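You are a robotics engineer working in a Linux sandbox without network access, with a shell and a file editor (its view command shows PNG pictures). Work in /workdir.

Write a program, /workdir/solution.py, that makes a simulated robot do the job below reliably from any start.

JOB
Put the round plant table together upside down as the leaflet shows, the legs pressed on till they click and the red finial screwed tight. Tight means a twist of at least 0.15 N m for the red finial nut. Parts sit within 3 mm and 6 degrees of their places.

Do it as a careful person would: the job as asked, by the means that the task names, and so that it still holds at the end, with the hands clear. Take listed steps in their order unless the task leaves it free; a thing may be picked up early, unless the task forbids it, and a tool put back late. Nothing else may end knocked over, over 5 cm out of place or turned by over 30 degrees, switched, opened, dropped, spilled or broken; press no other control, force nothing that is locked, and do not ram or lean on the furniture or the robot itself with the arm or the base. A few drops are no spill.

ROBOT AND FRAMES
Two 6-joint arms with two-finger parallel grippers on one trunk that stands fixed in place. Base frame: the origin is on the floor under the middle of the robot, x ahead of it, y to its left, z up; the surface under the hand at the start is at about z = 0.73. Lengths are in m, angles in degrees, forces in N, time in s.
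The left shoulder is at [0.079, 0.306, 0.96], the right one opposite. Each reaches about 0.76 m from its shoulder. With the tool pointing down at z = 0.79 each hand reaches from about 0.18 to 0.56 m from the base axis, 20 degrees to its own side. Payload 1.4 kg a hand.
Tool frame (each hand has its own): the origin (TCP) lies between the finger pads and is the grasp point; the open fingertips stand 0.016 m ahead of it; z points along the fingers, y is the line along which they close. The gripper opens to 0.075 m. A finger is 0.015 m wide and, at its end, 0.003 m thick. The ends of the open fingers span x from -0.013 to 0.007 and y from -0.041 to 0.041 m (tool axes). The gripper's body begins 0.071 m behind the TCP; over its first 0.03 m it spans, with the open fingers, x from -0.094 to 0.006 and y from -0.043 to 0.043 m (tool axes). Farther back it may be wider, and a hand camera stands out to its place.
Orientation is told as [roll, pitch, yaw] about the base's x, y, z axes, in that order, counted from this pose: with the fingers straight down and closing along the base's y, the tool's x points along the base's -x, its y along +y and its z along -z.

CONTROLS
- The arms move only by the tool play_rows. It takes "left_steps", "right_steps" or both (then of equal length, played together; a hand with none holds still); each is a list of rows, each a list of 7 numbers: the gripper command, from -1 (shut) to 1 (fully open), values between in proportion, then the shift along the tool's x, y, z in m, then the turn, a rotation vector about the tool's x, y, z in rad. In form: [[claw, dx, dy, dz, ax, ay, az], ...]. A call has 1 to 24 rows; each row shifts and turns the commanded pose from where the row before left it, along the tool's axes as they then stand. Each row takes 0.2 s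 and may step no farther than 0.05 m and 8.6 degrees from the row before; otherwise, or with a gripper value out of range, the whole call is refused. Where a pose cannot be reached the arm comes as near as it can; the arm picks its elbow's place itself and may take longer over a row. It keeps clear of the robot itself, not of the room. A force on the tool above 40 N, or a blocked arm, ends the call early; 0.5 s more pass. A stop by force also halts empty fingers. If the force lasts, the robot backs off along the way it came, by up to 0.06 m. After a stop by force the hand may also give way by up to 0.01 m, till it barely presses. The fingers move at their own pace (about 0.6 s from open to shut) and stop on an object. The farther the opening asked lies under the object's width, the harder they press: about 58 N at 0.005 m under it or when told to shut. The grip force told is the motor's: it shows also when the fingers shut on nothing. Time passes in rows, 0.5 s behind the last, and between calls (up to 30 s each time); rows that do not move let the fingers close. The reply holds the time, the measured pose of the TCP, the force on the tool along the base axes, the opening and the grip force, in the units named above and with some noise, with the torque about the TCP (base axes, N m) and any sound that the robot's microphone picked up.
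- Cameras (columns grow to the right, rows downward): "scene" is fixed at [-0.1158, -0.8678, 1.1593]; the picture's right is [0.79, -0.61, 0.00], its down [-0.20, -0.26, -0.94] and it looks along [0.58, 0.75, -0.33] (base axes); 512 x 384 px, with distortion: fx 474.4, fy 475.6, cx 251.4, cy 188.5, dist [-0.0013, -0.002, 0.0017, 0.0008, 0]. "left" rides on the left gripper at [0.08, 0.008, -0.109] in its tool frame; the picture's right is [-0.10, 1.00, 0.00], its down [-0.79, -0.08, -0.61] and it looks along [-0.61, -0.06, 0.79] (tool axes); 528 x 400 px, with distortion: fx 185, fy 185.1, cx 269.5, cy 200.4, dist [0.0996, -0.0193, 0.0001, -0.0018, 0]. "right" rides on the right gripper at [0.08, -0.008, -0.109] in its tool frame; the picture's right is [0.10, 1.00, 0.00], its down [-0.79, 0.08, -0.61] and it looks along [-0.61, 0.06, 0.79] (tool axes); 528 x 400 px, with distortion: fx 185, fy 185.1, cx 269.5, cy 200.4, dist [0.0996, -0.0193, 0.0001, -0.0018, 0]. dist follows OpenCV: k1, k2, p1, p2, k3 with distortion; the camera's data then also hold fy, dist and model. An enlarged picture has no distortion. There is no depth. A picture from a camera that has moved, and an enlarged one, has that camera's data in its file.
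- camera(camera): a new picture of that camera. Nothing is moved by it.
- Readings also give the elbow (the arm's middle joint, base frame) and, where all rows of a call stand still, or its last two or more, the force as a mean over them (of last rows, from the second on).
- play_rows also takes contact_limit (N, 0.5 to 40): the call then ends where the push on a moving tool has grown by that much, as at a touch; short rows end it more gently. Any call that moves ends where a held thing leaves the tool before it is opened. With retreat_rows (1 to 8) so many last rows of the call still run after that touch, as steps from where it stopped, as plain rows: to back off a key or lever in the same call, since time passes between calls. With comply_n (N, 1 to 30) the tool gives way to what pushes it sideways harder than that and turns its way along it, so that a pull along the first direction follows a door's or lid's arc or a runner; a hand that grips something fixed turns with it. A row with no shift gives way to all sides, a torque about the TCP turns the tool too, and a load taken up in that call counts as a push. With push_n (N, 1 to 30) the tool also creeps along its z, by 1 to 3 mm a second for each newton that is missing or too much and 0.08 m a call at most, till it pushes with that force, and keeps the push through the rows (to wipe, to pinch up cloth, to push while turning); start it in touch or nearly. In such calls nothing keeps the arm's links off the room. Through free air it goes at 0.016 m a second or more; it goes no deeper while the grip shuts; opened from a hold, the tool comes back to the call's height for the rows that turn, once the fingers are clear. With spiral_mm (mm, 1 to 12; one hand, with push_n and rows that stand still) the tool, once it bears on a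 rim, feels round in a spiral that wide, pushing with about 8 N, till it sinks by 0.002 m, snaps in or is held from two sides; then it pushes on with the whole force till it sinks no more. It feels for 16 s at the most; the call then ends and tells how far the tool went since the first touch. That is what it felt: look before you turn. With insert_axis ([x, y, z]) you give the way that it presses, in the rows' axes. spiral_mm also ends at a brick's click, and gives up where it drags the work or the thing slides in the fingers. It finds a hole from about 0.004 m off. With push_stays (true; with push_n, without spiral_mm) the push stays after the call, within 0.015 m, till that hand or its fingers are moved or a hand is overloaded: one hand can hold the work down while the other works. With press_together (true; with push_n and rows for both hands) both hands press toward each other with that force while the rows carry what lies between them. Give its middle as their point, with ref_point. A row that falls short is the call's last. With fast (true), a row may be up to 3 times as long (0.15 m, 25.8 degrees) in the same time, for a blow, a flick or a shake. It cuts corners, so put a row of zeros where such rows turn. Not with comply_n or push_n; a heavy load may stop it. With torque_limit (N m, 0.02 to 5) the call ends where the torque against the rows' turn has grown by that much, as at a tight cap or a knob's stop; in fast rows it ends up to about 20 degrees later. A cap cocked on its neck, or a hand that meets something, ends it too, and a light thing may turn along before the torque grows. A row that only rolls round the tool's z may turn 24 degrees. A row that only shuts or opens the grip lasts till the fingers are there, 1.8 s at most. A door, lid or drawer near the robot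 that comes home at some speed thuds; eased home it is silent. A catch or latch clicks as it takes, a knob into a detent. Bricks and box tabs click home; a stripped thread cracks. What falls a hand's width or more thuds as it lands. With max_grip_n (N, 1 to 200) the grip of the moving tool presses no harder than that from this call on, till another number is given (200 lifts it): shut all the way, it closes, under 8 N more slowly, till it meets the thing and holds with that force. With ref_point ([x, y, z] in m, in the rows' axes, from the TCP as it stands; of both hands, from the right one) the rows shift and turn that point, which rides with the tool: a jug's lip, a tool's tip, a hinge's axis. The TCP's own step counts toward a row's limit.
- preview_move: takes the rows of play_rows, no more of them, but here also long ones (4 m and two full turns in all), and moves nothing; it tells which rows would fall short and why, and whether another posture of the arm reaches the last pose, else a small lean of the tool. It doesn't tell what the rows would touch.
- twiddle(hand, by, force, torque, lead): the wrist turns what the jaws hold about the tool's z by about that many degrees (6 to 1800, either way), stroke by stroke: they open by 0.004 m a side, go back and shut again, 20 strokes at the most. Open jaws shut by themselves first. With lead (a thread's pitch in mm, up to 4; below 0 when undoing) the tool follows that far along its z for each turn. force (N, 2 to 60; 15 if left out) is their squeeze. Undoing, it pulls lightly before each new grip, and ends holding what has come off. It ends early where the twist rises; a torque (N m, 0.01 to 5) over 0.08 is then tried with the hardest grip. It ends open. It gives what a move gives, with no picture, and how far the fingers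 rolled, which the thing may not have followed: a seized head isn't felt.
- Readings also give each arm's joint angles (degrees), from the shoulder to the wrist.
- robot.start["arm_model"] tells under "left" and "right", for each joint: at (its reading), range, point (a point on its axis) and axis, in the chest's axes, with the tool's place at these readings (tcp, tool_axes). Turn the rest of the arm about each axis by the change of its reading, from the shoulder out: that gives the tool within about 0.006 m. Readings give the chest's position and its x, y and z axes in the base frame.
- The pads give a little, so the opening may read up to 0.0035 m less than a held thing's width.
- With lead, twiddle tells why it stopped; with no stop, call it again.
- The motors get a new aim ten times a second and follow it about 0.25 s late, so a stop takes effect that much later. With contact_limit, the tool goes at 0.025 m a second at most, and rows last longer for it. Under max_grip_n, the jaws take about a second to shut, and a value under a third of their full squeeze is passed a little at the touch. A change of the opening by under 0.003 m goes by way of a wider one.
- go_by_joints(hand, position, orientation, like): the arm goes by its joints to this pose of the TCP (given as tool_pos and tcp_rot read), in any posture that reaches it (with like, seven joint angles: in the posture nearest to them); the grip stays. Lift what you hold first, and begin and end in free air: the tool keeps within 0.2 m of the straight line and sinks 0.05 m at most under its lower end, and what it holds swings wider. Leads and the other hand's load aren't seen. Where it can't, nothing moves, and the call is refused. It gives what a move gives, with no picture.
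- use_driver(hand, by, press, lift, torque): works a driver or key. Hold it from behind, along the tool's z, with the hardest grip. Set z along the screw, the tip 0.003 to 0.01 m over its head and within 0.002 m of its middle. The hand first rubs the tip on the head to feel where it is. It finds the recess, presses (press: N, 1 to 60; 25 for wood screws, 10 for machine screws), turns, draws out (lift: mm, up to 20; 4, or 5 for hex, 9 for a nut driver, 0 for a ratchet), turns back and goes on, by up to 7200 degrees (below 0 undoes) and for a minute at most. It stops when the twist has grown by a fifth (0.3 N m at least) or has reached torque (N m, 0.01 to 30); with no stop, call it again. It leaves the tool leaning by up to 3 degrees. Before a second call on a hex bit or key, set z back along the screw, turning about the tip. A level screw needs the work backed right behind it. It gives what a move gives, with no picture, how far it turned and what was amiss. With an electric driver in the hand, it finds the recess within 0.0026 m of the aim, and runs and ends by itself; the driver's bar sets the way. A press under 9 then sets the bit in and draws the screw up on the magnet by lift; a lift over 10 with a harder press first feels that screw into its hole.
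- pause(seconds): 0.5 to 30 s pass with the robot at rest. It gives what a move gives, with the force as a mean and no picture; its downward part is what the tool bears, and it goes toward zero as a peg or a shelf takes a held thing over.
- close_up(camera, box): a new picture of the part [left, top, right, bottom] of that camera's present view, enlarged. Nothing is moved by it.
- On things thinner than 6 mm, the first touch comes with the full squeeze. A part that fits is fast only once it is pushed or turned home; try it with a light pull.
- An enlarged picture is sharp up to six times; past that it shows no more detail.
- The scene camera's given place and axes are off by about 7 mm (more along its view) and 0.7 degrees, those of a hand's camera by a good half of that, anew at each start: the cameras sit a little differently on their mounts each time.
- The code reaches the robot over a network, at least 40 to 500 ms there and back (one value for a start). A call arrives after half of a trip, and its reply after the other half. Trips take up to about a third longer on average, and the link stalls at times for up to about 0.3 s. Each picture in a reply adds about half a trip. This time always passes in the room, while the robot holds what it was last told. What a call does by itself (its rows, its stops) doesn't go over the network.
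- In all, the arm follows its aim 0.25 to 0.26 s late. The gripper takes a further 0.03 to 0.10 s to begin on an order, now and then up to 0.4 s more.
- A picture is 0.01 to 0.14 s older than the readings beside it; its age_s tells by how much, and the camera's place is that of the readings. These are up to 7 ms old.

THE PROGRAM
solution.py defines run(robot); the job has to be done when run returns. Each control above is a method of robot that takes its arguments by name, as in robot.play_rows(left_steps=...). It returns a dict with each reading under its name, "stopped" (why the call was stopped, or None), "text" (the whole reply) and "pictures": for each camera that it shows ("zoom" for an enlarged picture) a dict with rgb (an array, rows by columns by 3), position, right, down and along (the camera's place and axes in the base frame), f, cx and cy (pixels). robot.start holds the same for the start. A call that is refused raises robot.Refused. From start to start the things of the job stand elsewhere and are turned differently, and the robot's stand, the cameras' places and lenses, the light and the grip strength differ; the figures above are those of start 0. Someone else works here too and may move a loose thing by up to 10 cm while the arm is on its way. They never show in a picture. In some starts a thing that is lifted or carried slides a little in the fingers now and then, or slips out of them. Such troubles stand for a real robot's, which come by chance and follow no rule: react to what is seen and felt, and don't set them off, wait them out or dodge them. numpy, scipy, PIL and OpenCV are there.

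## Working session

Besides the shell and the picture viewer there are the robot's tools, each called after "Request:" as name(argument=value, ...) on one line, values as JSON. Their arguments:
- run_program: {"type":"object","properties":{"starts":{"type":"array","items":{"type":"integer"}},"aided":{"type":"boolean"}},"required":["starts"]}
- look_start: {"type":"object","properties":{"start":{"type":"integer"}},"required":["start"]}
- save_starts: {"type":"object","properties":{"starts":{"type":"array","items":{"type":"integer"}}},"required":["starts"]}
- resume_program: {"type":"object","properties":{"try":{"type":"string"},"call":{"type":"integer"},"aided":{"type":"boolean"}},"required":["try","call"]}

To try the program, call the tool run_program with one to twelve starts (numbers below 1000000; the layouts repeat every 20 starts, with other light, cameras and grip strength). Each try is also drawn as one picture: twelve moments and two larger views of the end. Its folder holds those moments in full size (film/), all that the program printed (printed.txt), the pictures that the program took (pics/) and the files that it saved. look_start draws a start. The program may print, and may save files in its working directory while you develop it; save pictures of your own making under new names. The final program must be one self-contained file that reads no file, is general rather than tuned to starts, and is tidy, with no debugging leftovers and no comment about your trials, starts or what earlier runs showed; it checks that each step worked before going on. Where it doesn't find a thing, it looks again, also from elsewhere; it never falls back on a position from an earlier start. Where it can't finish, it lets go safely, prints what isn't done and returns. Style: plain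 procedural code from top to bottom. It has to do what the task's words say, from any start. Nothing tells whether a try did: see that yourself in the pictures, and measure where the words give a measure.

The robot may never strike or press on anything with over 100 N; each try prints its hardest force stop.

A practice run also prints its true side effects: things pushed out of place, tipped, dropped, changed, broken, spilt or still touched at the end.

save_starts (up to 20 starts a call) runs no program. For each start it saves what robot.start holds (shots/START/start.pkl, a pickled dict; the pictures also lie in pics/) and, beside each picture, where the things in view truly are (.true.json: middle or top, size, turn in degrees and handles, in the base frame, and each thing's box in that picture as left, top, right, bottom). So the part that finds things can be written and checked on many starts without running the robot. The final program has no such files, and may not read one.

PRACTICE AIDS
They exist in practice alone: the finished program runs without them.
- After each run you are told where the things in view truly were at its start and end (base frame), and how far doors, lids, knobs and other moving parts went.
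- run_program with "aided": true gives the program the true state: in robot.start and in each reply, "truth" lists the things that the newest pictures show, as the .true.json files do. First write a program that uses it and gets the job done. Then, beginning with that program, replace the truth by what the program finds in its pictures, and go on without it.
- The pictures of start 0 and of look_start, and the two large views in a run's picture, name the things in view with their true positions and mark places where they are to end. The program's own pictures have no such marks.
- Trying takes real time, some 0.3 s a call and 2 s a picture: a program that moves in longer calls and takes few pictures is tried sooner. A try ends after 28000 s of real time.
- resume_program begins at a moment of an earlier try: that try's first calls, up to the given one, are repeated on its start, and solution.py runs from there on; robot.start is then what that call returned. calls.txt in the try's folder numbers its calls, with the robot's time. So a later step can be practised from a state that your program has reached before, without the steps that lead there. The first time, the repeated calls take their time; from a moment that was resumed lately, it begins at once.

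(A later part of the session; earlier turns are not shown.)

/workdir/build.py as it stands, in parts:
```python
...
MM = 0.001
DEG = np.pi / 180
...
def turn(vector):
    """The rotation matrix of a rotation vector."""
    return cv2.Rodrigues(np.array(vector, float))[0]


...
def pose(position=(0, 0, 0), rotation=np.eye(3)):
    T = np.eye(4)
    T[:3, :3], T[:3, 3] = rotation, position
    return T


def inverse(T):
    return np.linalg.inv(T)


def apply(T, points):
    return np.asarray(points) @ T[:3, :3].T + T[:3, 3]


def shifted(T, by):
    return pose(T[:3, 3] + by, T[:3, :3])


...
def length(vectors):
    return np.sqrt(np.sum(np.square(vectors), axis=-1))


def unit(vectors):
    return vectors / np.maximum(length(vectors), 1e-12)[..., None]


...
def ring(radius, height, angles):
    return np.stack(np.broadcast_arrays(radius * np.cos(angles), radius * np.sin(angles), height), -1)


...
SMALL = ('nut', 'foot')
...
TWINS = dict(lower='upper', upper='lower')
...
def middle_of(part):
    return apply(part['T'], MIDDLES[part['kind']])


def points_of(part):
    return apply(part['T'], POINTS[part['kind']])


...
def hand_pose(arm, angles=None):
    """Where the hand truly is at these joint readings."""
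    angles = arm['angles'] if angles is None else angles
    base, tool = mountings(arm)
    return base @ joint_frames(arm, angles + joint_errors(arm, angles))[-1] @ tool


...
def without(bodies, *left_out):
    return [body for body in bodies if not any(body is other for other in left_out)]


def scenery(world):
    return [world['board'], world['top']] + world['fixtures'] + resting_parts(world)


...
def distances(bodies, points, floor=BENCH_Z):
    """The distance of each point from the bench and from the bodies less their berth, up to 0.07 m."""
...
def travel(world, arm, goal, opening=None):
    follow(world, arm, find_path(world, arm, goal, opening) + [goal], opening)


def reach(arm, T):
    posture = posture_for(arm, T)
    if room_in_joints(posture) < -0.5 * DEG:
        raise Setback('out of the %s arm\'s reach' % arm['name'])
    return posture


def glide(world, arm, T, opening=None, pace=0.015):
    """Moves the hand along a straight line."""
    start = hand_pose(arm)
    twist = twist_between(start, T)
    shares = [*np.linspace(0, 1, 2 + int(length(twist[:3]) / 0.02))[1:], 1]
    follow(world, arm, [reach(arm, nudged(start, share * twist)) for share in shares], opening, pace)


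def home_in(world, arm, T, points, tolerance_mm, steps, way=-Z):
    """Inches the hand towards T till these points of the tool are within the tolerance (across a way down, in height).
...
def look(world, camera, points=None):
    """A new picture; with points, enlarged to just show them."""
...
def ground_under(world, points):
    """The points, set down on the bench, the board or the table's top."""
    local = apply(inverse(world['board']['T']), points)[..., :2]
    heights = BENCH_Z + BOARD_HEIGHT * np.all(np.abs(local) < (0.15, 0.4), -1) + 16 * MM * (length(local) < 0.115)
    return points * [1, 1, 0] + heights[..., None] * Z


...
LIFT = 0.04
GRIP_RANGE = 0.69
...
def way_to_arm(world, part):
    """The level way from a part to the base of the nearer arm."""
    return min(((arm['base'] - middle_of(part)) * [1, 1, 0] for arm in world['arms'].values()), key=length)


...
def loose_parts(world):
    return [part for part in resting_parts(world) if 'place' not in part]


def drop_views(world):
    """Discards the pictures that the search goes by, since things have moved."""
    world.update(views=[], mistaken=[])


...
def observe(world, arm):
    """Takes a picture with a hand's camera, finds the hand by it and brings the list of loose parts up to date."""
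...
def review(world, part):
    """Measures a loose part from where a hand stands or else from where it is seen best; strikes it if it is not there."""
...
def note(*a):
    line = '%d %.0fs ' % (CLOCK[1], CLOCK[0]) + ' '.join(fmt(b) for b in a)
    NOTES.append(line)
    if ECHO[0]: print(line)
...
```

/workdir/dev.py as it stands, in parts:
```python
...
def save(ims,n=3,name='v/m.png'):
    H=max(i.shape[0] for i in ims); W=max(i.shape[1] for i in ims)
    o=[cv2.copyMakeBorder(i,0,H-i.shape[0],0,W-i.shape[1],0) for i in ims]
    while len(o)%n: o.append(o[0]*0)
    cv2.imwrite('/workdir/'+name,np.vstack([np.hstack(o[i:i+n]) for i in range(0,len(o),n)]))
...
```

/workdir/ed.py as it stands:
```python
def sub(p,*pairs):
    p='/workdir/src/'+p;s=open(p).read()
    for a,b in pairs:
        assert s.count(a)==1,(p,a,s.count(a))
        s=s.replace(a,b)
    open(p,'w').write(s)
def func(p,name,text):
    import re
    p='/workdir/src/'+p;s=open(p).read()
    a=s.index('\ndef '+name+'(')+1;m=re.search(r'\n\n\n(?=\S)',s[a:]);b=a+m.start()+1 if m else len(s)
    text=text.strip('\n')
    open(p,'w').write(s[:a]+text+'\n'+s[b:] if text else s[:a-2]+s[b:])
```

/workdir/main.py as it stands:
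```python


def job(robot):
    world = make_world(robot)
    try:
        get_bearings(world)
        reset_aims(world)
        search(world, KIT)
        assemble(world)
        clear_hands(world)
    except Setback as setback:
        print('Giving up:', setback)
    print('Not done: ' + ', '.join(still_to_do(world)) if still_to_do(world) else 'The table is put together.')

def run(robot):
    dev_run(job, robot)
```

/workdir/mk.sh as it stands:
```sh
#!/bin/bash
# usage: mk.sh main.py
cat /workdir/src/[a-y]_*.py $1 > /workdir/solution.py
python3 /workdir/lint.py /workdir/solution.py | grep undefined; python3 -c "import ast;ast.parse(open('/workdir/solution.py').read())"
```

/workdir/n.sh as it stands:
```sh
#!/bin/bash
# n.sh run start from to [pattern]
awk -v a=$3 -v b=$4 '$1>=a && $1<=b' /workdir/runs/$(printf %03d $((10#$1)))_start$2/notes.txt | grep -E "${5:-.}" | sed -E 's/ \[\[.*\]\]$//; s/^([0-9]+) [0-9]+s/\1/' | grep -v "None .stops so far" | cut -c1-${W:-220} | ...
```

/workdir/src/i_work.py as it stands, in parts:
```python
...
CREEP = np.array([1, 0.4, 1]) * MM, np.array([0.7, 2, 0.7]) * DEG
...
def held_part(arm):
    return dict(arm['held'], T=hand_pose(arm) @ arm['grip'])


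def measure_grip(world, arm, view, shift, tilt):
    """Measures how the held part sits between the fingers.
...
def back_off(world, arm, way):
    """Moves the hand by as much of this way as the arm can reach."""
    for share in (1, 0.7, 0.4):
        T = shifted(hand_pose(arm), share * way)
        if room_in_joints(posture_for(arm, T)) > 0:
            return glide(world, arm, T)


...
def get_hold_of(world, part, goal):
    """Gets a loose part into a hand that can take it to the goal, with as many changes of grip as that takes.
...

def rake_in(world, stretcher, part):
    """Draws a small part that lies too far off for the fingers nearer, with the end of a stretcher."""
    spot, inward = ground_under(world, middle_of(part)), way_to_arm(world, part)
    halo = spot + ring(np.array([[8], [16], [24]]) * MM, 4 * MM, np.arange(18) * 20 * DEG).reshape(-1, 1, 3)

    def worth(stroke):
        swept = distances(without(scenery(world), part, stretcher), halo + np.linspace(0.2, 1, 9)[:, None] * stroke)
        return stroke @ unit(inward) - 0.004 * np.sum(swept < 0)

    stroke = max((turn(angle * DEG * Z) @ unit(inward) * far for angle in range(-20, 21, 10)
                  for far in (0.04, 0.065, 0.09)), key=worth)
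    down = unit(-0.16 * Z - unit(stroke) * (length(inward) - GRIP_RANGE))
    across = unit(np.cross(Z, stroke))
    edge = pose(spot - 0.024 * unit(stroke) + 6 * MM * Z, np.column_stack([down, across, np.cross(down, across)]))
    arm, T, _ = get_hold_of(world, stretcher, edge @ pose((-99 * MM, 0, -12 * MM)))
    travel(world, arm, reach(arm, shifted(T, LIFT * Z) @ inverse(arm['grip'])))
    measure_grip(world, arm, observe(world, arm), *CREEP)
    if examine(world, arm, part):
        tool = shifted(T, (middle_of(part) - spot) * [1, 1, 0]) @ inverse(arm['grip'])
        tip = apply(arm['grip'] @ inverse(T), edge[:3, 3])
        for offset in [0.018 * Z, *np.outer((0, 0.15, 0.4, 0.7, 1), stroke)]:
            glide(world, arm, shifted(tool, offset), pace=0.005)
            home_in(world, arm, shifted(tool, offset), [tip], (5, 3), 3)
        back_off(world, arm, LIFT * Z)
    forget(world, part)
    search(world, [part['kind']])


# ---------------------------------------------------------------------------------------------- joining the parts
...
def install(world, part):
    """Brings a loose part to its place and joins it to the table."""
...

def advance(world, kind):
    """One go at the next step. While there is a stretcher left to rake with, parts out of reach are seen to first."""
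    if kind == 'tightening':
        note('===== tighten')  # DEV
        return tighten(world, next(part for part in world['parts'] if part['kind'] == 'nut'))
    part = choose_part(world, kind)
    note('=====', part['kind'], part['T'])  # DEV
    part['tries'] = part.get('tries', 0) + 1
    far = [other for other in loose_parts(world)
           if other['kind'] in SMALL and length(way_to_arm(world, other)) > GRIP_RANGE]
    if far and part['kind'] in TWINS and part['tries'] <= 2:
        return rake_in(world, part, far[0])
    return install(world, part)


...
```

```bash
cd /workdir && cat > /tmp/e.py <<'EOF'
from ed import *
func('i_work.py','rake_in','''def rake_in(world, stretcher, part):
    """Draws a small part that lies too far off for the fingers nearer, with the end of a stretcher."""
    spot, inward = ground_under(world, middle_of(part)), way_to_arm(world, part)
    halo = spot + ring(np.array([[8], [16], [24]]) * MM, 4 * MM, np.arange(18) * 20 * DEG).reshape(-1, 1, 3)

    def worth(stroke):
        swept = distances(without(scenery(world), part, stretcher), halo + np.linspace(0.2, 1, 9)[:, None] * stroke)
        return stroke @ unit(inward) - 0.004 * np.sum(swept < 0)

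    stroke = max((turn(angle * DEG * Z) @ unit(inward) * far for angle in range(-20, 21, 10)
                  for far in (0.04, 0.065, 0.09)), key=worth)
    down = unit(-0.16 * Z - unit(stroke) * (length(inward) - GRIP_RANGE))
    across = unit(np.cross(Z, stroke))
    edge = pose(spot - 0.03 * unit(stroke) + 7 * MM * Z, np.column_stack([down, across, np.cross(down, across)]))
    arm, T, _ = get_hold_of(world, stretcher, edge @ pose((-99 * MM, 0, -12 * MM)))
    travel(world, arm, reach(arm, shifted(T, LIFT * Z) @ inverse(arm['grip'])))
    measure_grip(world, arm, observe(world, arm), *CREEP)
    tool, tip = T @ inverse(arm['grip']), apply(arm['grip'] @ inverse(T), edge[:3, 3])
    for offset in [0.018 * Z, *np.outer((0, 0.15, 0.4, 0.7, 1.1), stroke)]:
        glide(world, arm, shifted(tool, offset), pace=0.005)
        home_in(world, arm, shifted(tool, offset), [tip], (5, 3), 3)
        note('rake', apply(hand_pose(arm), tip), middle_of(held_part(arm)), held_part(arm)['T'])  # DEV
        look(world, 'scene', np.vstack([points_of(held_part(arm)), points_of(part)]))  # DEV
    back_off(world, arm, LIFT * Z - 0.01 * unit(stroke))
    part['T'] = shifted(part['T'], stroke)
    drop_views(world)
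    review(world, part)
''')
sub('i_work.py',('''    far = [other for other in loose_parts(world)
           if other['kind'] in SMALL and length(way_to_arm(world, other)) > GRIP_RANGE]
    if far and part['kind'] in TWINS and part['tries'] <= 2:
        return rake_in(world, part, far[0])
    return install(world, part)
''','''    if part['kind'] in TWINS and part['tries'] <= 2:
        for other in out_of_reach(world):
            review(world, other)
        if out_of_reach(world):
            return rake_in(world, part, out_of_reach(world)[0])
    return install(world, part)
'''),('''def advance(world, kind):''','''def out_of_reach(world):
    return [part for part in loose_parts(world) if part['kind'] in SMALL and length(way_to_arm(world, part)) > GRIP_RANGE]


def advance(world, kind):'''))
EOF
PYTHONPATH=/workdir python3 /tmp/e.py && ./rs.sh 022_start77 234 3
```

```text
(no output)
```

Request:
resume_program(try="022_start77", call=234, aided=true)

```text
start 77: the program ran to its end; ended at 508 s after 126 calls; force stops 0; side effects: none; picture: runs/025_start77/film.png
truly, at the start (base frame, m): walnut apron rail middle [0.566, 0.109, 0.745], turned -28.0 degrees; walnut bun foot middle [0.353, 0.586, 0.749], turned -18.0 degrees; walnut apron rail middle [0.282, 0.175, 0.754], turned 84.0 degrees; walnut bun foot middle [0.229, 0.483, 0.74], turned -92.0 degrees; walnut apron rail middle [0.226, 0.247, 0.754], turned -83.0 degrees; walnut bun foot middle [0.3, 0.631, 0.749], turned -125.0 degrees; walnut apron rail middle [0.453, 0.24, 0.754], turned 166.0 degrees; walnut bun foot middle [0.243, 0.365, 0.749], turned -133.0 degrees; stretcher with the stud middle [0.325, 0.184, 0.756], turned 78.0 degrees; stretcher with the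 middle hole middle [0.253, 0.172, 0.753], turned -102.0 degrees; turned table leg middle [0.563, 0.739, 0.817], turned -102.0 degrees; turned table leg middle [0.55, 0.679, 0.817], turned -102.0 degrees; turned table leg middle [0.537, 0.618, 0.817], turned -102.0 degrees; turned table leg middle [0.524, 0.557, 0.817], turned -102.0 degrees; red finial nut middle [0.631, 0.76, 0.748], turned -174.0 degrees; round plant table top middle [0.406, 0.41, 0.755], turned -102.0 degrees
truly, at the end (base frame, m): walnut apron rail middle [0.346, 0.422, 0.77], turned 78.0 degrees; walnut bun foot middle [0.353, 0.586, 0.749], turned -18.0 degrees; walnut apron rail middle [0.418, 0.468, 0.77], turned -12.0 degrees; walnut bun foot middle [0.229, 0.483, 0.74], turned -92.0 degrees; walnut apron rail middle [0.464, 0.397, 0.77], turned 78.0 degrees; walnut bun foot middle [0.3, 0.631, 0.749], turned -125.0 degrees; walnut apron rail middle [0.393, 0.351, 0.77], turned 167.0 degrees; walnut bun foot middle [0.243, 0.365, 0.749], turned -133.0 degrees; stretcher with the stud middle [0.405, 0.409, 0.9], turned -148.0 degrees; stretcher with the middle hole middle [0.405, 0.409, 0.896], turned -57.0 degrees; turned table leg middle [0.334, 0.364, 0.833], turned -100.0 degrees; turned table leg middle [0.359, 0.481, 0.833], turned -102.0 degrees; turned table leg middle [0.451, 0.338, 0.833], turned -102.0 degrees; turned table leg middle [0.476, 0.456, 0.833], turned -102.0 degrees; red finial nut middle [0.405, 0.409, 0.916], turned 111.0 degrees; round plant table top middle [0.405, 0.41, 0.755], turned -102.0 degrees
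not done []
calls 126 pics 36 real 418 cpu 29 MB 173
```

```bash
cd /workdir && W=170 H=60 ./n.sh 025 77 0 60 '=====|plan|examine|closed|rake|SETBACK|forget|TEXT'; ls runs/025_start77/pics | head -30
```

```text
0 ===== lower <328.8 181.6 746.0 yaw 77.8 tilt 0.5>
3 examine nut <644.2 761.5 731.2 yaw 0.1 tilt 1.1> -> nut <637.1 757.4 738.7 yaw 0.0 tilt 0.4> True 0.923 58.2 0.961 0 1 0 [1.26 0.771]
3 plan lower 3.19 2
7 examine lower <328.8 181.6 746.0 yaw 77.8 tilt 0.5> -> lower <328.1 181.1 747.1 yaw 77.7 tilt 0.6> True 0.91 187 0.922 0 1 2 [2.17 1.5 1.6 1.53]
10 closed 23 50.5 [-0.8 0.9 0.5|0.22 0.30 -0.14]
12 plan lower 2.03 1
17 rake (655.9 779.0 761.4) (639.6 760.0 857.3) <645.4 766.4 859.8 yaw 49.3 tilt 106.3>
21 rake (656.9 779.4 745.8) (642.8 757.3 841.3) <648.3 763.9 843.9 yaw 56.7 tilt 107.0>
25 rake (647.9 770.1 745.8) (634.6 745.8 840.9) <640.1 752.4 843.7 yaw 60.2 tilt 107.7>
29 rake (633.8 751.2 744.5) (619.5 729.7 840.1) <625.2 736.1 842.7 yaw 55.6 tilt 106.7>
31 rake (616.8 731.1 746.4) (600.6 712.4 842.3) <606.4 718.8 844.9 yaw 49.0 tilt 106.1>
33 rake (589.7 707.4 746.4) (572.9 688.8 842.2) <578.7 695.3 844.7 yaw 47.9 tilt 106.4>
38 examine nut <577.3 690.1 738.7 yaw 0.0 tilt 0.4> -> nut <582.0 695.9 738.7 yaw -4.3 tilt 0.3> True 0.925 27.8 0.944 0 0.848 0 [1.25 1.25 1.25 1.25 1.25 1.29 1.29 1.27 
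38 ===== lower <328.1 181.1 747.1 yaw 77.7 tilt 0.6>
38 plan lower 3.16 4
49 plan lower 2 2
52 examine lower <423.3 651.8 738.7 yaw -36.1 tilt 0.8> -> lower <422.8 652.4 738.5 yaw -36.0 tilt 0.3> True 0.914 205 0.891 0 1 2 [2.17 1.49 1.56 1.51]
58 closed 23 51.1 [0.5 -0.2 -0.8|0.15 -0.33 -0.11]
60 plan lower 1 1
269_zoom.json
269_zoom.png
271_left.json
271_left.png
272_zoom.json
272_zoom.png
276_left.json
276_left.png
277_zoom.json
277_zoom.png
282_zoom.json
282_zoom.png
286_left.json
286_left.png
289_zoom.json
289_zoom.png
293_zoom.json
293_zoom.png
297_zoom.json
297_zoom.png
301_zoom.json
301_zoom.png
304_zoom.json
304_zoom.png
306_zoom.json
306_zoom.png
309_left.json
309_left.png
310_zoom.json
310_zoom.png
```

```bash
cd /workdir && python3 -c "
from PIL import Image
ims=[Image.open('runs/025_start77/pics/%d_zoom.png'%k).convert('RGB').resize((448,336)) for k in (289,293,297,301,304,306)]
m=Image.new('RGB',(448*3,336*2))
for i,im in enumerate(ims): m.paste(im,(i%3*448,i//3*336))
m.save('v/m.png')"
```

```text
(no output)
```

View /workdir/v/m.png

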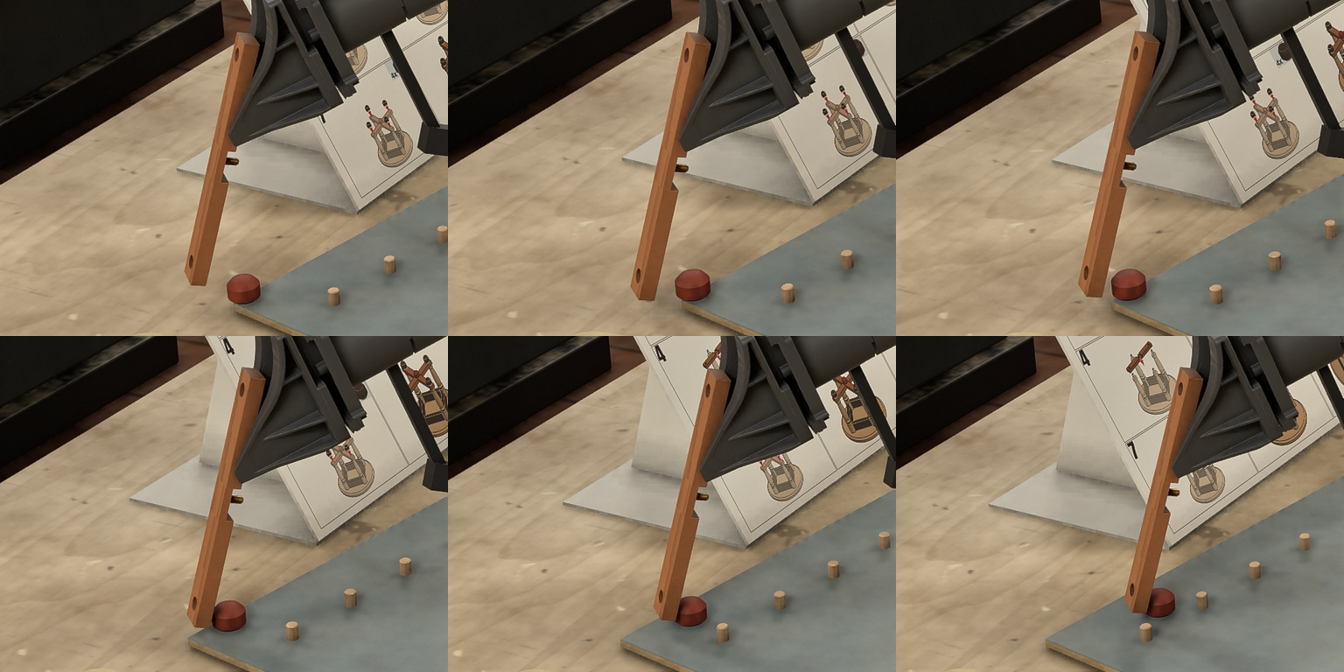

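```bash
cd /workdir && cat > /tmp/e.py <<'EOF'
from ed import *
sub('i_work.py',('''        look(world, 'scene', np.vstack([points_of(held_part(arm)), points_of(part)]))  # DEV
''',''))
EOF
PYTHONPATH=/workdir python3 /tmp/e.py; cat final.py | head -60; rm -rf src_025; cp -r src src_025; ./mk.sh main.py
```

```text
"""Builds the tidy solution.py from src/ (no dev lines)."""
import glob, re, subprocess, sys
out = []
for f in sorted(glob.glob('/workdir/src/[a-x]_*.py')):
    dedent = False
    for line in open(f).read().split('\n')[:-1]:
        if line.rstrip().endswith('# DEV'):
            dedent = line.strip().startswith('if hasattr')
            continue
        out.append(line[4:] if dedent else line)
        dedent = False
job = open('/workdir/main.py').read().split('\ndef run(')[0].replace('def job(', 'def run(')
text = '\n'.join(out) + '\n' + job.rstrip('\n') + '\n'
path = sys.argv[1] if len(sys.argv) > 1 else '/workdir/solution.py'
open(path, 'w').write(text)
subprocess.run(['python3', '/workdir/lint.py', path, '-'])
lines = text.split('\n')
print(len(lines), 'lines; over 120:', sum(len(l) > 120 for l in lines), 'max', max(map(len, lines)))
for w in ('note(', 'keep(', 'DEV', 'pickle', 'truth', 'open('):
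    print(w, len(re.findall(r'\b' + re.escape(w), text)), end='; ')
```

Request:
run_program(starts=[97,117,104,118,112,110,106,103,105,109], aided=true)

```text
start 97: the program ran to its end; ended at 835 s after 551 calls; force stops 0; side effects: none; picture: runs/026_start97/film.png
truly, at the start (base frame, m): walnut apron rail middle [0.566, 0.109, 0.745], turned -28.0 degrees; walnut bun foot middle [0.353, 0.586, 0.749], turned -18.0 degrees; walnut apron rail middle [0.282, 0.175, 0.754], turned 84.0 degrees; walnut bun foot middle [0.229, 0.483, 0.74], turned -92.0 degrees; walnut apron rail middle [0.226, 0.247, 0.754], turned -83.0 degrees; walnut bun foot middle [0.3, 0.631, 0.749], turned -125.0 degrees; walnut apron rail middle [0.453, 0.24, 0.754], turned 166.0 degrees; walnut bun foot middle [0.243, 0.365, 0.749], turned -133.0 degrees; stretcher with the stud middle [0.325, 0.184, 0.756], turned 78.0 degrees; stretcher with the middle hole middle [0.253, 0.172, 0.753], turned -102.0 degrees; turned table leg middle [0.563, 0.739, 0.817], turned -102.0 degrees; turned table leg middle [0.55, 0.679, 0.817], turned -102.0 degrees; turned table leg middle [0.537, 0.618, 0.817], turned -102.0 degrees; turned table leg middle [0.524, 0.557, 0.817], turned -102.0 degrees; red finial nut middle [0.631, 0.76, 0.748], turned -174.0 degrees; round plant table top middle [0.406, 0.41, 0.755], turned -102.0 degrees
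truly, at the end (base frame, m): walnut apron rail middle [0.347, 0.423, 0.77], turned 78.0 degrees; walnut bun foot middle [0.335, 0.364, 0.912], turned -31.0 degrees; walnut apron rail middle [0.419, 0.469, 0.77], turned 167.0 degrees; walnut bun foot middle [0.452, 0.339, 0.912], turned 2.0 degrees; walnut apron rail middle [0.464, 0.398, 0.77], turned 78.0 degrees; walnut bun foot middle [0.359, 0.481, 0.912], turned -137.0 degrees; walnut apron rail middle [0.393, 0.351, 0.77], turned 168.0 degrees; walnut bun foot middle [0.477, 0.456, 0.912], turned 43.0 degrees; stretcher with the stud middle [0.406, 0.41, 0.9], turned 33.0 degrees; stretcher with the middle hole middle [0.406, 0.41, 0.896], turned -57.0 degrees; turned table leg middle [0.36, 0.481, 0.833], turned -101.0 degrees; turned table leg middle [0.452, 0.339, 0.833], turned -103.0 degrees; turned table leg middle [0.477, 0.456, 0.833], turned -102.0 degrees; turned table leg middle [0.334, 0.364, 0.833], turned -103.0 degrees; red finial nut middle [0.406, 0.41, 0.911], turned -177.0 degrees; round plant table top middle [0.406, 0.41, 0.755], turned -102.0 degrees
Setback: the fingers do not get down to the leg
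The table is put together.
calls 551 pics 130 real 1547 cpu 109 MB 246

start 117: the program ran to its end; ended at 471 s after 276 calls; force stops 0; side effects: none; picture: runs/026_start117/film.png
truly, at the start (base frame, m): walnut apron rail middle [0.566, 0.109, 0.745], turned -28.0 degrees; walnut bun foot middle [0.353, 0.586, 0.749], turned -18.0 degrees; walnut apron rail middle [0.282, 0.175, 0.754], turned 84.0 degrees; walnut bun foot middle [0.229, 0.483, 0.74], turned -92.0 degrees; walnut apron rail middle [0.226, 0.247, 0.754], turned -83.0 degrees; walnut bun foot middle [0.3, 0.631, 0.749], turned -125.0 degrees; walnut apron rail middle [0.453, 0.24, 0.754], turned 166.0 degrees; walnut bun foot middle [0.243, 0.365, 0.749], turned -133.0 degrees; stretcher with the stud middle [0.325, 0.184, 0.756], turned 78.0 degrees; stretcher with the middle hole middle [0.253, 0.172, 0.753], turned -102.0 degrees; turned table leg middle [0.563, 0.739, 0.817], turned -102.0 degrees; turned table leg middle [0.55, 0.679, 0.817], turned -102.0 degrees; turned table leg middle [0.537, 0.618, 0.817], turned -102.0 degrees; turned table leg middle [0.524, 0.557, 0.817], turned -102.0 degrees; red finial nut middle [0.631, 0.76, 0.748], turned -174.0 degrees; round plant table top middle [0.406, 0.41, 0.755], turned -102.0 degrees
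truly, at the end (base frame, m): walnut apron rail middle [0.347, 0.421, 0.77], turned 78.0 degrees; walnut bun foot middle [0.353, 0.586, 0.749], turned -18.0 degrees; walnut apron rail middle [0.418, 0.468, 0.77], turned -13.0 degrees; walnut bun foot middle [0.229, 0.483, 0.74], turned -92.0 degrees; walnut apron rail middle [0.464, 0.396, 0.77], turned 78.0 degrees; walnut bun foot middle [0.3, 0.631, 0.749], turned -125.0 degrees; walnut apron rail middle [0.393, 0.35, 0.77], turned 168.0 degrees; walnut bun foot middle [0.243, 0.365, 0.749], turned -133.0 degrees; stretcher with the stud middle [0.325, 0.184, 0.756], turned 78.0 degrees; stretcher with the middle hole middle [0.253, 0.171, 0.753], turned -102.0 degrees; turned table leg middle [0.359, 0.48, 0.833], turned -100.0 degrees; turned table leg middle [0.451, 0.338, 0.833], turned -102.0 degrees; turned table leg middle [0.477, 0.455, 0.833], turned -105.0 degrees; turned table leg middle [0.554, 0.558, 0.752], turned 123.0 degrees; red finial nut middle [0.631, 0.759, 0.748], turned -174.0 degrees; round plant table top middle [0.405, 0.409, 0.755], turned -102.0 degrees
Setback: the leg slipped out of the fingers
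Setback: no grip leads the leg to its place
Setback: no grip leads the leg to its place
Setback: no grip leads the leg to its place
Setback: no grip leads the leg to its place
Setback: no grip leads the leg to its place
Setback: no grip leads the leg to its place
Setback: no grip leads the leg to its place
Setback: no grip leads the leg to its place
Not done: leg, lower, upper, nut, tightening, foot, foot, foot, foot
calls 276 pics 77 real 861 cpu 76 MB 231

start 104: the program ran to its end; ended at 758 s after 512 calls; force stops 0; side effects: none; picture: runs/026_start104/film.png
truly, at the start (base frame, m): walnut apron rail middle [0.548, -0.333, 0.754], turned -92.0 degrees; walnut bun foot middle [0.346, 0.133, 0.749], turned 8.0 degrees; walnut apron rail middle [0.486, -0.247, 0.754], turned -163.0 degrees; walnut bun foot middle [0.582, 0.175, 0.74], turned 161.0 degrees; walnut apron rail middle [0.22, -0.239, 0.75], turned 18.0 degrees; walnut bun foot middle [0.498, 0.335, 0.74], turned 97.0 degrees; walnut apron rail middle [0.427, -0.481, 0.754], turned 114.0 degrees; walnut bun foot middle [0.258, 0.25, 0.749], turned 147.0 degrees; stretcher with the stud middle [0.37, -0.355, 0.756], turned -90.0 degrees; stretcher with the middle hole middle [0.309, -0.341, 0.753], turned 86.0 degrees; turned table leg middle [0.49, 0.265, 0.817], turned -90.0 degrees; turned table leg middle [0.49, 0.203, 0.817], turned -90.0 degrees; turned table leg middle [0.49, 0.141, 0.817], turned -90.0 degrees; turned table leg middle [0.49, 0.079, 0.817], turned -90.0 degrees; red finial nut middle [0.233, -0.024, 0.739], turned -3.0 degrees; yellow cloth middle [0.56, 0.429, 0.746], its own corners [[0.547, 0.525, 0.731], [0.475, 0.428, 0.731], [0.547,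 0.339, 0.738], [0.656, 0.505, 0.732]], 30% lying open
truly, at the end (base frame, m): walnut apron rail middle [0.344, -0.09, 0.77], turned -90.0 degrees; walnut bun foot middle [0.344, -0.15, 0.912], turned 143.0 degrees; walnut apron rail middle [0.405, -0.15, 0.77], turned -180.0 degrees; walnut bun foot middle [0.344, -0.03, 0.912], turned 163.0 degrees; walnut apron rail middle [0.464, -0.09, 0.77], turned -90.0 degrees; walnut bun foot middle [0.464, -0.03, 0.912], turned 127.0 degrees; walnut apron rail middle [0.404, -0.03, 0.77], turned -180.0 degrees; walnut bun foot middle [0.464, -0.15, 0.912], turned -3.0 degrees; stretcher with the stud middle [0.404, -0.09, 0.9], turned 45.0 degrees; stretcher with the middle hole middle [0.405, -0.09, 0.896], turned 135.0 degrees; turned table leg middle [0.464, -0.15, 0.833], turned 30.0 degrees; turned table leg middle [0.344, -0.15, 0.833], turned -90.0 degrees; turned table leg middle [0.464, -0.03, 0.833], turned 120.0 degrees; turned table leg middle [0.344, -0.03, 0.833], turned -105.0 degrees; red finial nut middle [0.404, -0.09, 0.911], turned 80.0 degrees
Setback: out of the left arm's reach
Setback: out of the left arm's reach
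Setback: out of the left arm's reach
Setback: out of the left arm's reach
Setback: out of the left arm's reach
Setback: out of the left arm's reach
The table is put together.
calls 512 pics 129 real 1464 cpu 84 MB 267

start 118: the program ran to its end; ended at 212 s after 160 calls; force stops 0; side effects: none; picture: runs/026_start118/film.png
truly, at the start (base frame, m): walnut apron rail middle [0.574, -0.234, 0.75], turned 121.0 degrees; walnut bun foot middle [0.315, 0.303, 0.749], turned -40.0 degrees; walnut apron rail middle [0.42, -0.463, 0.754], turned 90.0 degrees; walnut bun foot middle [0.58, 0.099, 0.74], turned -23.0 degrees; walnut apron rail middle [0.431, -0.346, 0.754], turned 110.0 degrees; walnut bun foot middle [0.332, 0.232, 0.749], turned -105.0 degrees; walnut apron rail middle [0.487, -0.364, 0.754], turned 83.0 degrees; walnut bun foot middle [0.582, -0.069, 0.74], turned 32.0 degrees; stretcher with the stud middle [0.548, -0.436, 0.748], turned -77.0 degrees; stretcher with the middle hole middle [0.305, -0.355, 0.753], turned -90.0 degrees; turned table leg middle [0.49, 0.265, 0.817], turned -90.0 degrees; turned table leg middle [0.49, 0.203, 0.817], turned -90.0 degrees; turned table leg middle [0.49, 0.141, 0.817], turned -90.0 degrees; turned table leg middle [0.49, 0.079, 0.817], turned -90.0 degrees; red finial nut middle [0.443, 0.089, 0.748], turned -161.0 degrees; round plant table top middle [0.405, -0.09, 0.755], turned -90.0 degrees
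truly, at the end (base frame, m): walnut apron rail middle [0.345, -0.091, 0.77], turned 90.0 degrees; walnut bun foot middle [0.315, 0.303, 0.749], turned -40.0 degrees; walnut apron rail middle [0.405, -0.03, 0.77], turned 180.0 degrees; walnut bun foot middle [0.58, 0.099, 0.74], turned -23.0 degrees; walnut apron rail middle [0.465, -0.091, 0.77], turned -90.0 degrees; walnut bun foot middle [0.332, 0.232, 0.749], turned -105.0 degrees; walnut apron rail middle [0.405, -0.15, 0.77], turned 0.0 degrees; walnut bun foot middle [0.582, -0.069, 0.74], turned 32.0 degrees; stretcher with the stud middle [0.548, -0.436, 0.748], turned -77.0 degrees; stretcher with the middle hole middle [0.305, -0.355, 0.753], turned -90.0 degrees; turned table leg middle [0.369, 0.113, 0.817], turned 14.0 degrees; turned table leg middle [0.49, 0.203, 0.817], turned -90.0 degrees; turned table leg middle [0.49, 0.141, 0.817], turned -90.0 degrees; turned table leg middle [0.49, 0.079, 0.817], turned -90.0 degrees; red finial nut middle [0.443, 0.089, 0.748], turned -161.0 degrees
Setback: out of the left arm's reach
Setback: out of the left arm's reach
Setback: out of the left arm's reach
Setback: out of the left arm's reach
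Setback: out of the left arm's reach
Setback: out of the left arm's reach
Setback: out of the left arm's reach
Not done: leg, leg, leg, leg, lower, upper, nut, tightening, foot, foot, foot, foot
calls 160 pics 61 real 412 cpu 36 MB 242

start 112: the program ran to its end; ended at 1333 s after 726 calls; force stops 0; side effects: none; picture: runs/026_start112/film.png
truly, at the start (base frame, m): walnut apron rail middle [0.49, -0.32, 0.754], turned -114.0 degrees; walnut bun foot middle [0.42, 0.227, 0.749], turned 143.0 degrees; walnut apron rail middle [0.337, -0.359, 0.745], turned -85.0 degrees; walnut bun foot middle [0.43, 0.324, 0.743], turned -70.0 degrees; walnut apron rail middle [0.721, -0.381, 0.745], turned -144.0 degrees; walnut bun foot middle [0.489, 0.244, 0.749], turned -140.0 degrees; walnut apron rail middle [0.525, -0.465, 0.754], turned 0.0 degrees; walnut bun foot middle [0.673, 0.178, 0.74], turned -165.0 degrees; stretcher with the stud middle [0.384, -0.244, 0.748], turned 177.0 degrees; stretcher with the middle hole middle [0.397, -0.381, 0.753], turned 85.0 degrees; turned table leg middle [0.59, 0.265, 0.817], turned -90.0 degrees; turned table leg middle [0.59, 0.203, 0.817], turned -90.0 degrees; turned table leg middle [0.59, 0.141, 0.817], turned -90.0 degrees; turned table leg middle [0.59, 0.079, 0.817], turned -90.0 degrees; red finial nut middle [0.486, 0.365, 0.739], turned -147.0 degrees; round plant table top middle [0.505, -0.09, 0.755], turned -90.0 degrees
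truly, at the end (base frame, m): walnut apron rail middle [0.504, -0.03, 0.77], turned 179.0 degrees; walnut bun foot middle [0.562, -0.151, 0.912], turned 23.0 degrees; walnut apron rail middle [0.562, -0.091, 0.77], turned 89.0 degrees; walnut bun foot middle [0.443, -0.029, 0.912], turned -122.0 degrees; walnut apron rail middle [0.443, -0.089, 0.77], turned -91.0 degrees; walnut bun foot middle [0.442, -0.149, 0.912], turned 84.0 degrees; walnut apron rail middle [0.502, -0.15, 0.77], turned -1.0 degrees; walnut bun foot middle [0.563, -0.031, 0.912], turned -151.0 degrees; stretcher with the stud middle [0.503, -0.09, 0.9], turned -137.0 degrees; stretcher with the middle hole middle [0.503, -0.09, 0.896], turned -46.0 degrees; turned table leg middle [0.561, -0.151, 0.833], turned -61.0 degrees; turned table leg middle [0.564, -0.031, 0.833], turned -61.0 degrees; turned table leg middle [0.441, -0.149, 0.833], turned -91.0 degrees; turned table leg middle [0.444, -0.029, 0.833], turned -90.0 degrees; red finial nut middle [0.503, -0.09, 0.911], turned -151.0 degrees
Setback: the foot does not go on
Setback: no grip leads the foot to its place
Setback: the fingers do not get down to the foot
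The table is put together.
calls 726 pics 154 real 2698 cpu 100 MB 282

start 110: the program ran to its end; ended at 913 s after 515 calls; force stops 0; side effects: none; picture: runs/026_start110/film.png
truly, at the start (base frame, m): walnut apron rail middle [0.424, -0.305, 0.754], turned -80.0 degrees; walnut bun foot middle [0.297, 0.187, 0.749], turned 85.0 degrees; walnut apron rail middle [0.567, -0.505, 0.751], turned -28.0 degrees; walnut bun foot middle [0.578, 0.242, 0.74], turned -5.0 degrees; walnut apron rail middle [0.227, -0.332, 0.75], turned -38.0 degrees; walnut bun foot middle [0.579, 0.111, 0.74], turned -61.0 degrees; walnut apron rail middle [0.603, -0.375, 0.745], turned 84.0 degrees; walnut bun foot middle [0.353, 0.283, 0.749], turned -129.0 degrees; stretcher with the stud middle [0.37, -0.355, 0.756], turned -90.0 degrees; stretcher with the middle hole middle [0.305, -0.355, 0.753], turned -90.0 degrees; turned table leg middle [0.49, 0.265, 0.817], turned -90.0 degrees; turned table leg middle [0.49, 0.203, 0.817], turned -90.0 degrees; turned table leg middle [0.49, 0.141, 0.817], turned -90.0 degrees; turned table leg middle [0.49, 0.079, 0.817], turned -90.0 degrees; red finial nut middle [0.226, 0.0, 0.739], turned -175.0 degrees; round plant table top middle [0.405, -0.09, 0.755], turned -90.0 degrees
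truly, at the end (base frame, m): walnut apron rail middle [0.406, -0.029, 0.77], turned 179.0 degrees; walnut bun foot middle [0.465, -0.15, 0.912], turned -111.0 degrees; walnut apron rail middle [0.405, -0.15, 0.77], turned -1.0 degrees; walnut bun foot middle [0.466, -0.03, 0.912], turned -81.0 degrees; walnut apron rail middle [0.466, -0.091, 0.77], turned 89.0 degrees; walnut bun foot middle [0.346, -0.029, 0.912], turned -92.0 degrees; walnut apron rail middle [0.346, -0.089, 0.77], turned 90.0 degrees; walnut bun foot middle [0.345, -0.149, 0.912], turned -114.0 degrees; stretcher with the stud middle [0.405, -0.09, 0.9], turned 44.0 degrees; stretcher with the middle hole middle [0.406, -0.09, 0.896], turned -46.0 degrees; turned table leg middle [0.465, -0.15, 0.833], turned -61.0 degrees; turned table leg middle [0.345, -0.149, 0.833], turned -75.0 degrees; turned table leg middle [0.466, -0.03, 0.833], turned -76.0 degrees; turned table leg middle [0.346, -0.029, 0.833], turned 45.0 degrees; red finial nut middle [0.406, -0.09, 0.911], turned 24.0 degrees; yellow cloth middle [0.56, 0.429, 0.746], its own corners [[0.547, 0.525, 0.731], [0.475, 0.428, 0.731], [0.547, 0.339, 0.738], [0.656, 0.505, 0.732]], 30% lying open
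The table is put together.
calls 515 pics 120 real 1588 cpu 75 MB 266

start 106: the program ran to its end; ended at 984 s after 570 calls; force stops 0; side effects: none; picture: runs/026_start106/film.png
truly, at the start (base frame, m): walnut apron rail middle [0.477, -0.279, 0.754], turned 99.0 degrees; walnut bun foot middle [0.577, 0.082, 0.74], turned -112.0 degrees; walnut apron rail middle [0.582, -0.457, 0.751], turned 12.0 degrees; walnut bun foot middle [0.543, 0.256, 0.749], turned 15.0 degrees; walnut apron rail middle [0.58, -0.241, 0.745], turned 103.0 degrees; walnut bun foot middle [0.404, 0.18, 0.749], turned 0.0 degrees; walnut apron rail middle [0.482, -0.387, 0.754], turned 5.0 degrees; walnut bun foot middle [0.203, 0.071, 0.74], turned -143.0 degrees; stretcher with the stud middle [0.37, -0.355, 0.756], turned -90.0 degrees; stretcher with the middle hole middle [0.305, -0.355, 0.753], turned -90.0 degrees; turned table leg middle [0.49, 0.265, 0.817], turned -90.0 degrees; turned table leg middle [0.49, 0.203, 0.817], turned -90.0 degrees; turned table leg middle [0.49, 0.141, 0.817], turned -90.0 degrees; turned table leg middle [0.49, 0.079, 0.817], turned -90.0 degrees; red finial nut middle [0.29, 0.283, 0.748], turned -97.0 degrees; round plant table top middle [0.405, -0.09, 0.755], turned -90.0 degrees
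truly, at the end (base frame, m): walnut apron rail middle [0.464, -0.091, 0.77], turned 90.0 degrees; walnut bun foot middle [0.344, -0.03, 0.912], turned -113.0 degrees; walnut apron rail middle [0.344, -0.09, 0.77], turned 90.0 degrees; walnut bun foot middle [0.465, -0.031, 0.912], turned 28.0 degrees; walnut apron rail middle [0.404, -0.151, 0.77], turned 0.0 degrees; walnut bun foot middle [0.344, -0.15, 0.912], turned 89.0 degrees; walnut apron rail middle [0.405, -0.031, 0.77], turned 0.0 degrees; walnut bun foot middle [0.464, -0.151, 0.912], turned -38.0 degrees; stretcher with the stud middle [0.404, -0.091, 0.9], turned 44.0 degrees; stretcher with the middle hole middle [0.404, -0.09, 0.896], turned -46.0 degrees; turned table leg middle [0.464, -0.151, 0.833], turned -61.0 degrees; turned table leg middle [0.344, -0.15, 0.833], turned -90.0 degrees; turned table leg middle [0.465, -0.031, 0.833], turned -76.0 degrees; turned table leg middle [0.345, -0.03, 0.833], turned 90.0 degrees; red finial nut middle [0.404, -0.091, 0.911], turned 11.0 degrees
The table is put together.
calls 570 pics 134 real 1987 cpu 92 MB 276

start 103: the program ran to its end; ended at 408 s after 224 calls; force stops 0; side effects: none; picture: runs/026_start103/film.png
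truly, at the start (base frame, m): walnut apron rail middle [0.579, -0.245, 0.745], turned -90.0 degrees; walnut bun foot middle [0.564, 0.217, 0.744], turned 25.0 degrees; walnut apron rail middle [0.529, -0.516, 0.736], turned 16.0 degrees; walnut bun foot middle [0.536, 0.161, 0.749], turned 0.0 degrees; walnut apron rail middle [0.576, -0.425, 0.736], turned -93.0 degrees; walnut bun foot middle [0.313, 0.076, 0.749], turned 53.0 degrees; walnut apron rail middle [0.363, -0.247, 0.754], turned 10.0 degrees; walnut bun foot middle [0.443, 0.203, 0.749], turned -171.0 degrees; stretcher with the stud middle [0.206, -0.263, 0.739], turned 88.0 degrees; stretcher with the middle hole middle [0.353, -0.396, 0.746], turned -124.0 degrees; turned table leg middle [0.49, 0.265, 0.817], turned -90.0 degrees; turned table leg middle [0.49, 0.203, 0.817], turned -90.0 degrees; turned table leg middle [0.49, 0.141, 0.817], turned -90.0 degrees; turned table leg middle [0.49, 0.079, 0.817], turned -90.0 degrees; red finial nut middle [0.352, 0.368, 0.739], turned 99.0 degrees; round plant table top middle [0.405, -0.09, 0.755], turned -90.0 degrees
truly, at the end (base frame, m): walnut apron rail middle [0.403, -0.151, 0.77], turned 1.0 degrees; walnut bun foot middle [0.564, 0.217, 0.744], turned 25.0 degrees; walnut apron rail middle [0.401, -0.031, 0.77], turned 1.0 degrees; walnut bun foot middle [0.536, 0.161, 0.749], turned 0.0 degrees; walnut apron rail middle [0.342, -0.092, 0.77], turned -89.0 degrees; walnut bun foot middle [0.313, 0.076, 0.749], turned 53.0 degrees; walnut apron rail middle [0.462, -0.09, 0.77], turned 91.0 degrees; walnut bun foot middle [0.443, 0.203, 0.749], turned -171.0 degrees; stretcher with the stud middle [0.206, -0.263, 0.739], turned 88.0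 degrees; stretcher with the middle hole middle [0.353, -0.396, 0.746], turned -124.0 degrees; turned table leg middle [0.419, 0.11, 0.817], turned -55.0 degrees; turned table leg middle [0.49, 0.203, 0.817], turned -90.0 degrees; turned table leg middle [0.49, 0.141, 0.817], turned -90.0 degrees; turned table leg middle [0.49, 0.079, 0.817], turned -90.0 degrees; red finial nut middle [0.352, 0.368, 0.739], turned 99.0 degrees; yellow cloth middle [0.56, 0.429, 0.746], its own corners [[0.547, 0.525, 0.731], [0.475, 0.428, 0.731], [0.547, 0.339, 0.738], [0.656, 0.505, 0.732]], 30% lying open
Setback: out of the left arm's reach
Setback: out of the left arm's reach
Setback: out of the left arm's reach
Setback: out of the left arm's reach
Setback: out of the left arm's reach
Setback: out of the left arm's reach
Setback: out of the left arm's reach
Not done: leg, leg, leg, leg, lower, upper, nut, tightening, foot, foot, foot, foot
calls 224 pics 73 real 651 cpu 73 MB 252

start 105: the program ran to its end; ended at 1444 s after 748 calls; force stops 0; side effects: none; picture: runs/026_start105/film.png
truly, at the start (base frame, m): walnut apron rail middle [0.316, -0.319, 0.736], turned -77.0 degrees; walnut bun foot middle [0.45, 0.151, 0.749], turned 176.0 degrees; walnut apron rail middle [0.625, -0.477, 0.754], turned 47.0 degrees; walnut bun foot middle [0.468, 0.353, 0.74], turned -105.0 degrees; walnut apron rail middle [0.682, -0.332, 0.736], turned 77.0 degrees; walnut bun foot middle [0.529, 0.117, 0.749], turned 118.0 degrees; walnut apron rail middle [0.517, -0.268, 0.754], turned -108.0 degrees; walnut bun foot middle [0.673, 0.018, 0.74], turned -103.0 degrees; stretcher with the stud middle [0.47, -0.355, 0.756], turned -90.0 degrees; stretcher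 with the middle hole middle [0.405, -0.355, 0.753], turned -90.0 degrees; turned table leg middle [0.59, 0.265, 0.817], turned -90.0 degrees; turned table leg middle [0.59, 0.203, 0.817], turned -90.0 degrees; turned table leg middle [0.59, 0.141, 0.817], turned -90.0 degrees; turned table leg middle [0.59, 0.079, 0.817], turned -90.0 degrees; red finial nut middle [0.318, 0.092, 0.739], turned 46.0 degrees; round plant table top middle [0.505, -0.09, 0.755], turned -90.0 degrees
truly, at the end (base frame, m): walnut apron rail middle [0.566, -0.091, 0.77], turned 89.0 degrees; walnut bun foot middle [0.566, -0.03, 0.912], turned 101.0 degrees; walnut apron rail middle [0.506, -0.15, 0.77], turned -1.0 degrees; walnut bun foot middle [0.566, -0.151, 0.912], turned -43.0 degrees; walnut apron rail middle [0.446, -0.09, 0.77], turned -91.0 degrees; walnut bun foot middle [0.446, -0.15, 0.912], turned 120.0 degrees; walnut apron rail middle [0.507, -0.03, 0.77], turned -180.0 degrees; walnut bun foot middle [0.703, -0.064, 0.74], turned -100.0 degrees; stretcher with the stud middle [0.506, -0.09, 0.9], turned 44.0 degrees; stretcher with the middle hole middle [0.506, -0.091, 0.896], turned 135.0 degrees; turned table leg middle [0.566, -0.151, 0.833], turned -76.0 degrees; turned table leg middle [0.566, -0.031, 0.833], turned -180.0 degrees; turned table leg middle [0.446, -0.15, 0.833], turned -91.0 degrees; turned table leg middle [0.446, -0.03, 0.833], turned -91.0 degrees; red finial nut middle [0.506, -0.09, 0.911], turned -18.0 degrees
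Setback: the fingers missed the rail
Setback: the foot is not seen where it was
Setback: no grip leads the foot to its place
Setback: no grip leads the foot to its place
Setback: no grip leads the foot to its place
Setback: no grip leads the foot to its place
Setback: no grip leads the foot to its place
Setback: no grip leads the foot to its place
Not done: foot
calls 748 pics 164 real 2736 cpu 238 MB 269

start 109: the program ran to its end; ended at 761 s after 476 calls; force stops 0; side effects: none; picture: runs/026_start109/film.png
truly, at the start (base frame, m): walnut apron rail middle [0.458, 0.103, 0.754], turned 137.0 degrees; walnut bun foot middle [0.316, 0.555, 0.749], turned -14.0 degrees; walnut apron rail middle [0.546, 0.155, 0.754], turned -89.0 degrees; walnut bun foot middle [0.578, 0.513, 0.74], turned -109.0 degrees; walnut apron rail middle [0.266, 0.095, 0.754], turned -95.0 degrees; walnut bun foot middle [0.433, 0.617, 0.749], turned -31.0 degrees; walnut apron rail middle [0.429, -0.039, 0.754], turned -84.0 degrees; walnut bun foot middle [0.28, 0.627, 0.749], turned 4.0 degrees; stretcher with the stud middle [0.219, 0.154, 0.739], turned -90.0 degrees; stretcher with the middle hole middle [0.567, -0.008, 0.746], turned -29.0 degrees; turned table leg middle [0.49, 0.715, 0.817], turned -90.0 degrees; turned table leg middle [0.49, 0.653, 0.817], turned -90.0 degrees; turned table leg middle [0.49, 0.591, 0.817], turned -90.0 degrees; turned table leg middle [0.49, 0.529, 0.817], turned -90.0 degrees; red finial nut middle [0.216, 0.58, 0.739], turned -140.0 degrees; round plant table top middle [0.405, 0.36, 0.755], turned -90.0 degrees
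truly, at the end (base frame, m): walnut apron rail middle [0.404, 0.42, 0.77], turned -179.0 degrees; walnut bun foot middle [0.464, 0.42, 0.912], turned -148.0 degrees; walnut apron rail middle [0.406, 0.3, 0.77], turned 1.0 degrees; walnut bun foot middle [0.345, 0.299, 0.912], turned -109.0 degrees; walnut apron rail middle [0.464, 0.36, 0.77], turned -90.0 degrees; walnut bun foot middle [0.344, 0.419, 0.912], turned -31.0 degrees; walnut apron rail middle [0.344, 0.359, 0.77], turned 91.0 degrees; walnut bun foot middle [0.465, 0.3, 0.912], turned -101.0 degrees; stretcher with the stud middle [0.404, 0.36, 0.9], turned 45.0 degrees; stretcher with the middle hole middle [0.405, 0.36, 0.896], turned -45.0 degrees; turned table leg middle [0.345, 0.299, 0.833], turned -89.0 degrees; turned table leg middle [0.344, 0.419, 0.833], turned -89.0 degrees; turned table leg middle [0.465, 0.301, 0.833], turned -89.0 degrees; turned table leg middle [0.464, 0.421, 0.833], turned -89.0 degrees; red finial nut middle [0.404, 0.36, 0.911], turned 148.0 degrees; round plant table top middle [0.404, 0.36, 0.755], turned -89.0 degrees
The table is put together.
calls 476 pics 118 real 1430 cpu 66 MB 236
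```

```bash
cd /workdir; W=170 H=30 ./n.sh 026 118 118 140 '=====|plan|closed|grip|SETBACK|home|TEXT'; echo; W=170 H=40 ./n.sh 026 117 235 280 '=====|plan|examine|closed|grip|SETBACK|forget|TEXT|press'
```

```text
121 grip [-0.5 0.2 0.7|0.01 -1.79 0.28] 0.911 [1.03] 124 12.2
125 ===== leg <490.7 267.7 741.2 yaw -0.1 tilt 1.0>
125 plan leg 2.49 2
130   home 0 (-2.3 1.7 0.6) 1.63
131   home 1 (-1.5 -0.3 0.3) 0.966
132   home 0 (0.0 0.8 2.0) 1.16
133   home 1 (0.5 0.3 -0.0) 0.337
134 closed 22.7 54.3 [0.5 -0.1 -0.0|1.56 0.30 -0.18]
136 grip [-0.4 0.0 -0.9|-0.65 -1.78 0.48] 0.874 [0.934] 131 22.7
136 grip purchase 60.8 False
136 plan leg 1.3 1
138 SETBACK out of the left arm's reach
138 ===== leg <491.4 267.6 739.8 yaw -0.1 tilt 0.1>
138 plan leg 1.3 1
140 SETBACK out of the left arm's reach
140 ===== leg <491.4 267.6 739.8 yaw -0.1 tilt 0.1>
140 plan leg 1.3 1

240 press 10 (-0.0 -0.0 -1.0) [(-1.4 -0.4 5.7)] (0.6 -0.4 1.7)
241 TEXT play_rows None [heard: snap]
241 press 0 (-0.0 -0.0 -5.0) [(-1.2 -0.5 -0.8)] (1.8 -0.5 6.6)
245 ===== leg <566.7 739.2 739.4 yaw -12.0 tilt 0.3>
245 plan leg 2.94 2
248 examine leg <566.7 739.2 739.4 yaw -12.0 tilt 0.3> -> leg <565.4 738.7 739.9 yaw -0.0 tilt 0.1> True 0.832 120 0.515 0.00588 1 0 [1.04 1.04 1.04 0.958 1.04 0.287 0.18
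257 closed 22.7 50.7 [0.0 0.1 0.6|-1.24 -0.56 -2.10]
259 grip [-0.5 -0.2 1.2|-1.03 -0.37 1.33] 0.882 [1.05] 130 22.7
259 grip purchase 85.5 False
259 plan leg 1.62 1
264 grip [-0.2 0.0 0.1|0.04 0.12 -0.06] 0.897 [1.1] 146 22.7
270 press 10 (-0.0 -0.0 -1.0) [(-1.1 -0.8 10.0)] (1.8 1.5 1.9)
271 TEXT play_rows None [heard: snap]
271 press 0 (-0.0 -0.0 -5.0) [(-0.8 -1.0 -1.4)] (-0.5 -1.2 5.1)
275 ===== leg <490.5 515.6 754.4 yaw 32.2 tilt 91.3>
275 SETBACK no grip leads the leg to its place
275 ===== leg <490.5 515.6 754.4 yaw 32.2 tilt 91.3>
275 SETBACK no grip leads the leg to its place
275 ===== leg <490.5 515.6 754.4 yaw 32.2 tilt 91.3>
275 SETBACK no grip leads the leg to its place
275 ===== leg <490.5 515.6 754.4 yaw 32.2 tilt 91.3>
275 SETBACK no grip leads the leg to its place
275 ===== leg <490.5 515.6 754.4 yaw 32.2 tilt 91.3>
275 SETBACK no grip leads the leg to its place
275 ===== leg <490.5 515.6 754.4 yaw 32.2 tilt 91.3>
275 SETBACK no grip leads the leg to its place
275 ===== leg <490.5 515.6 754.4 yaw 32.2 tilt 91.3>
275 SETBACK no grip leads the leg to its place
```

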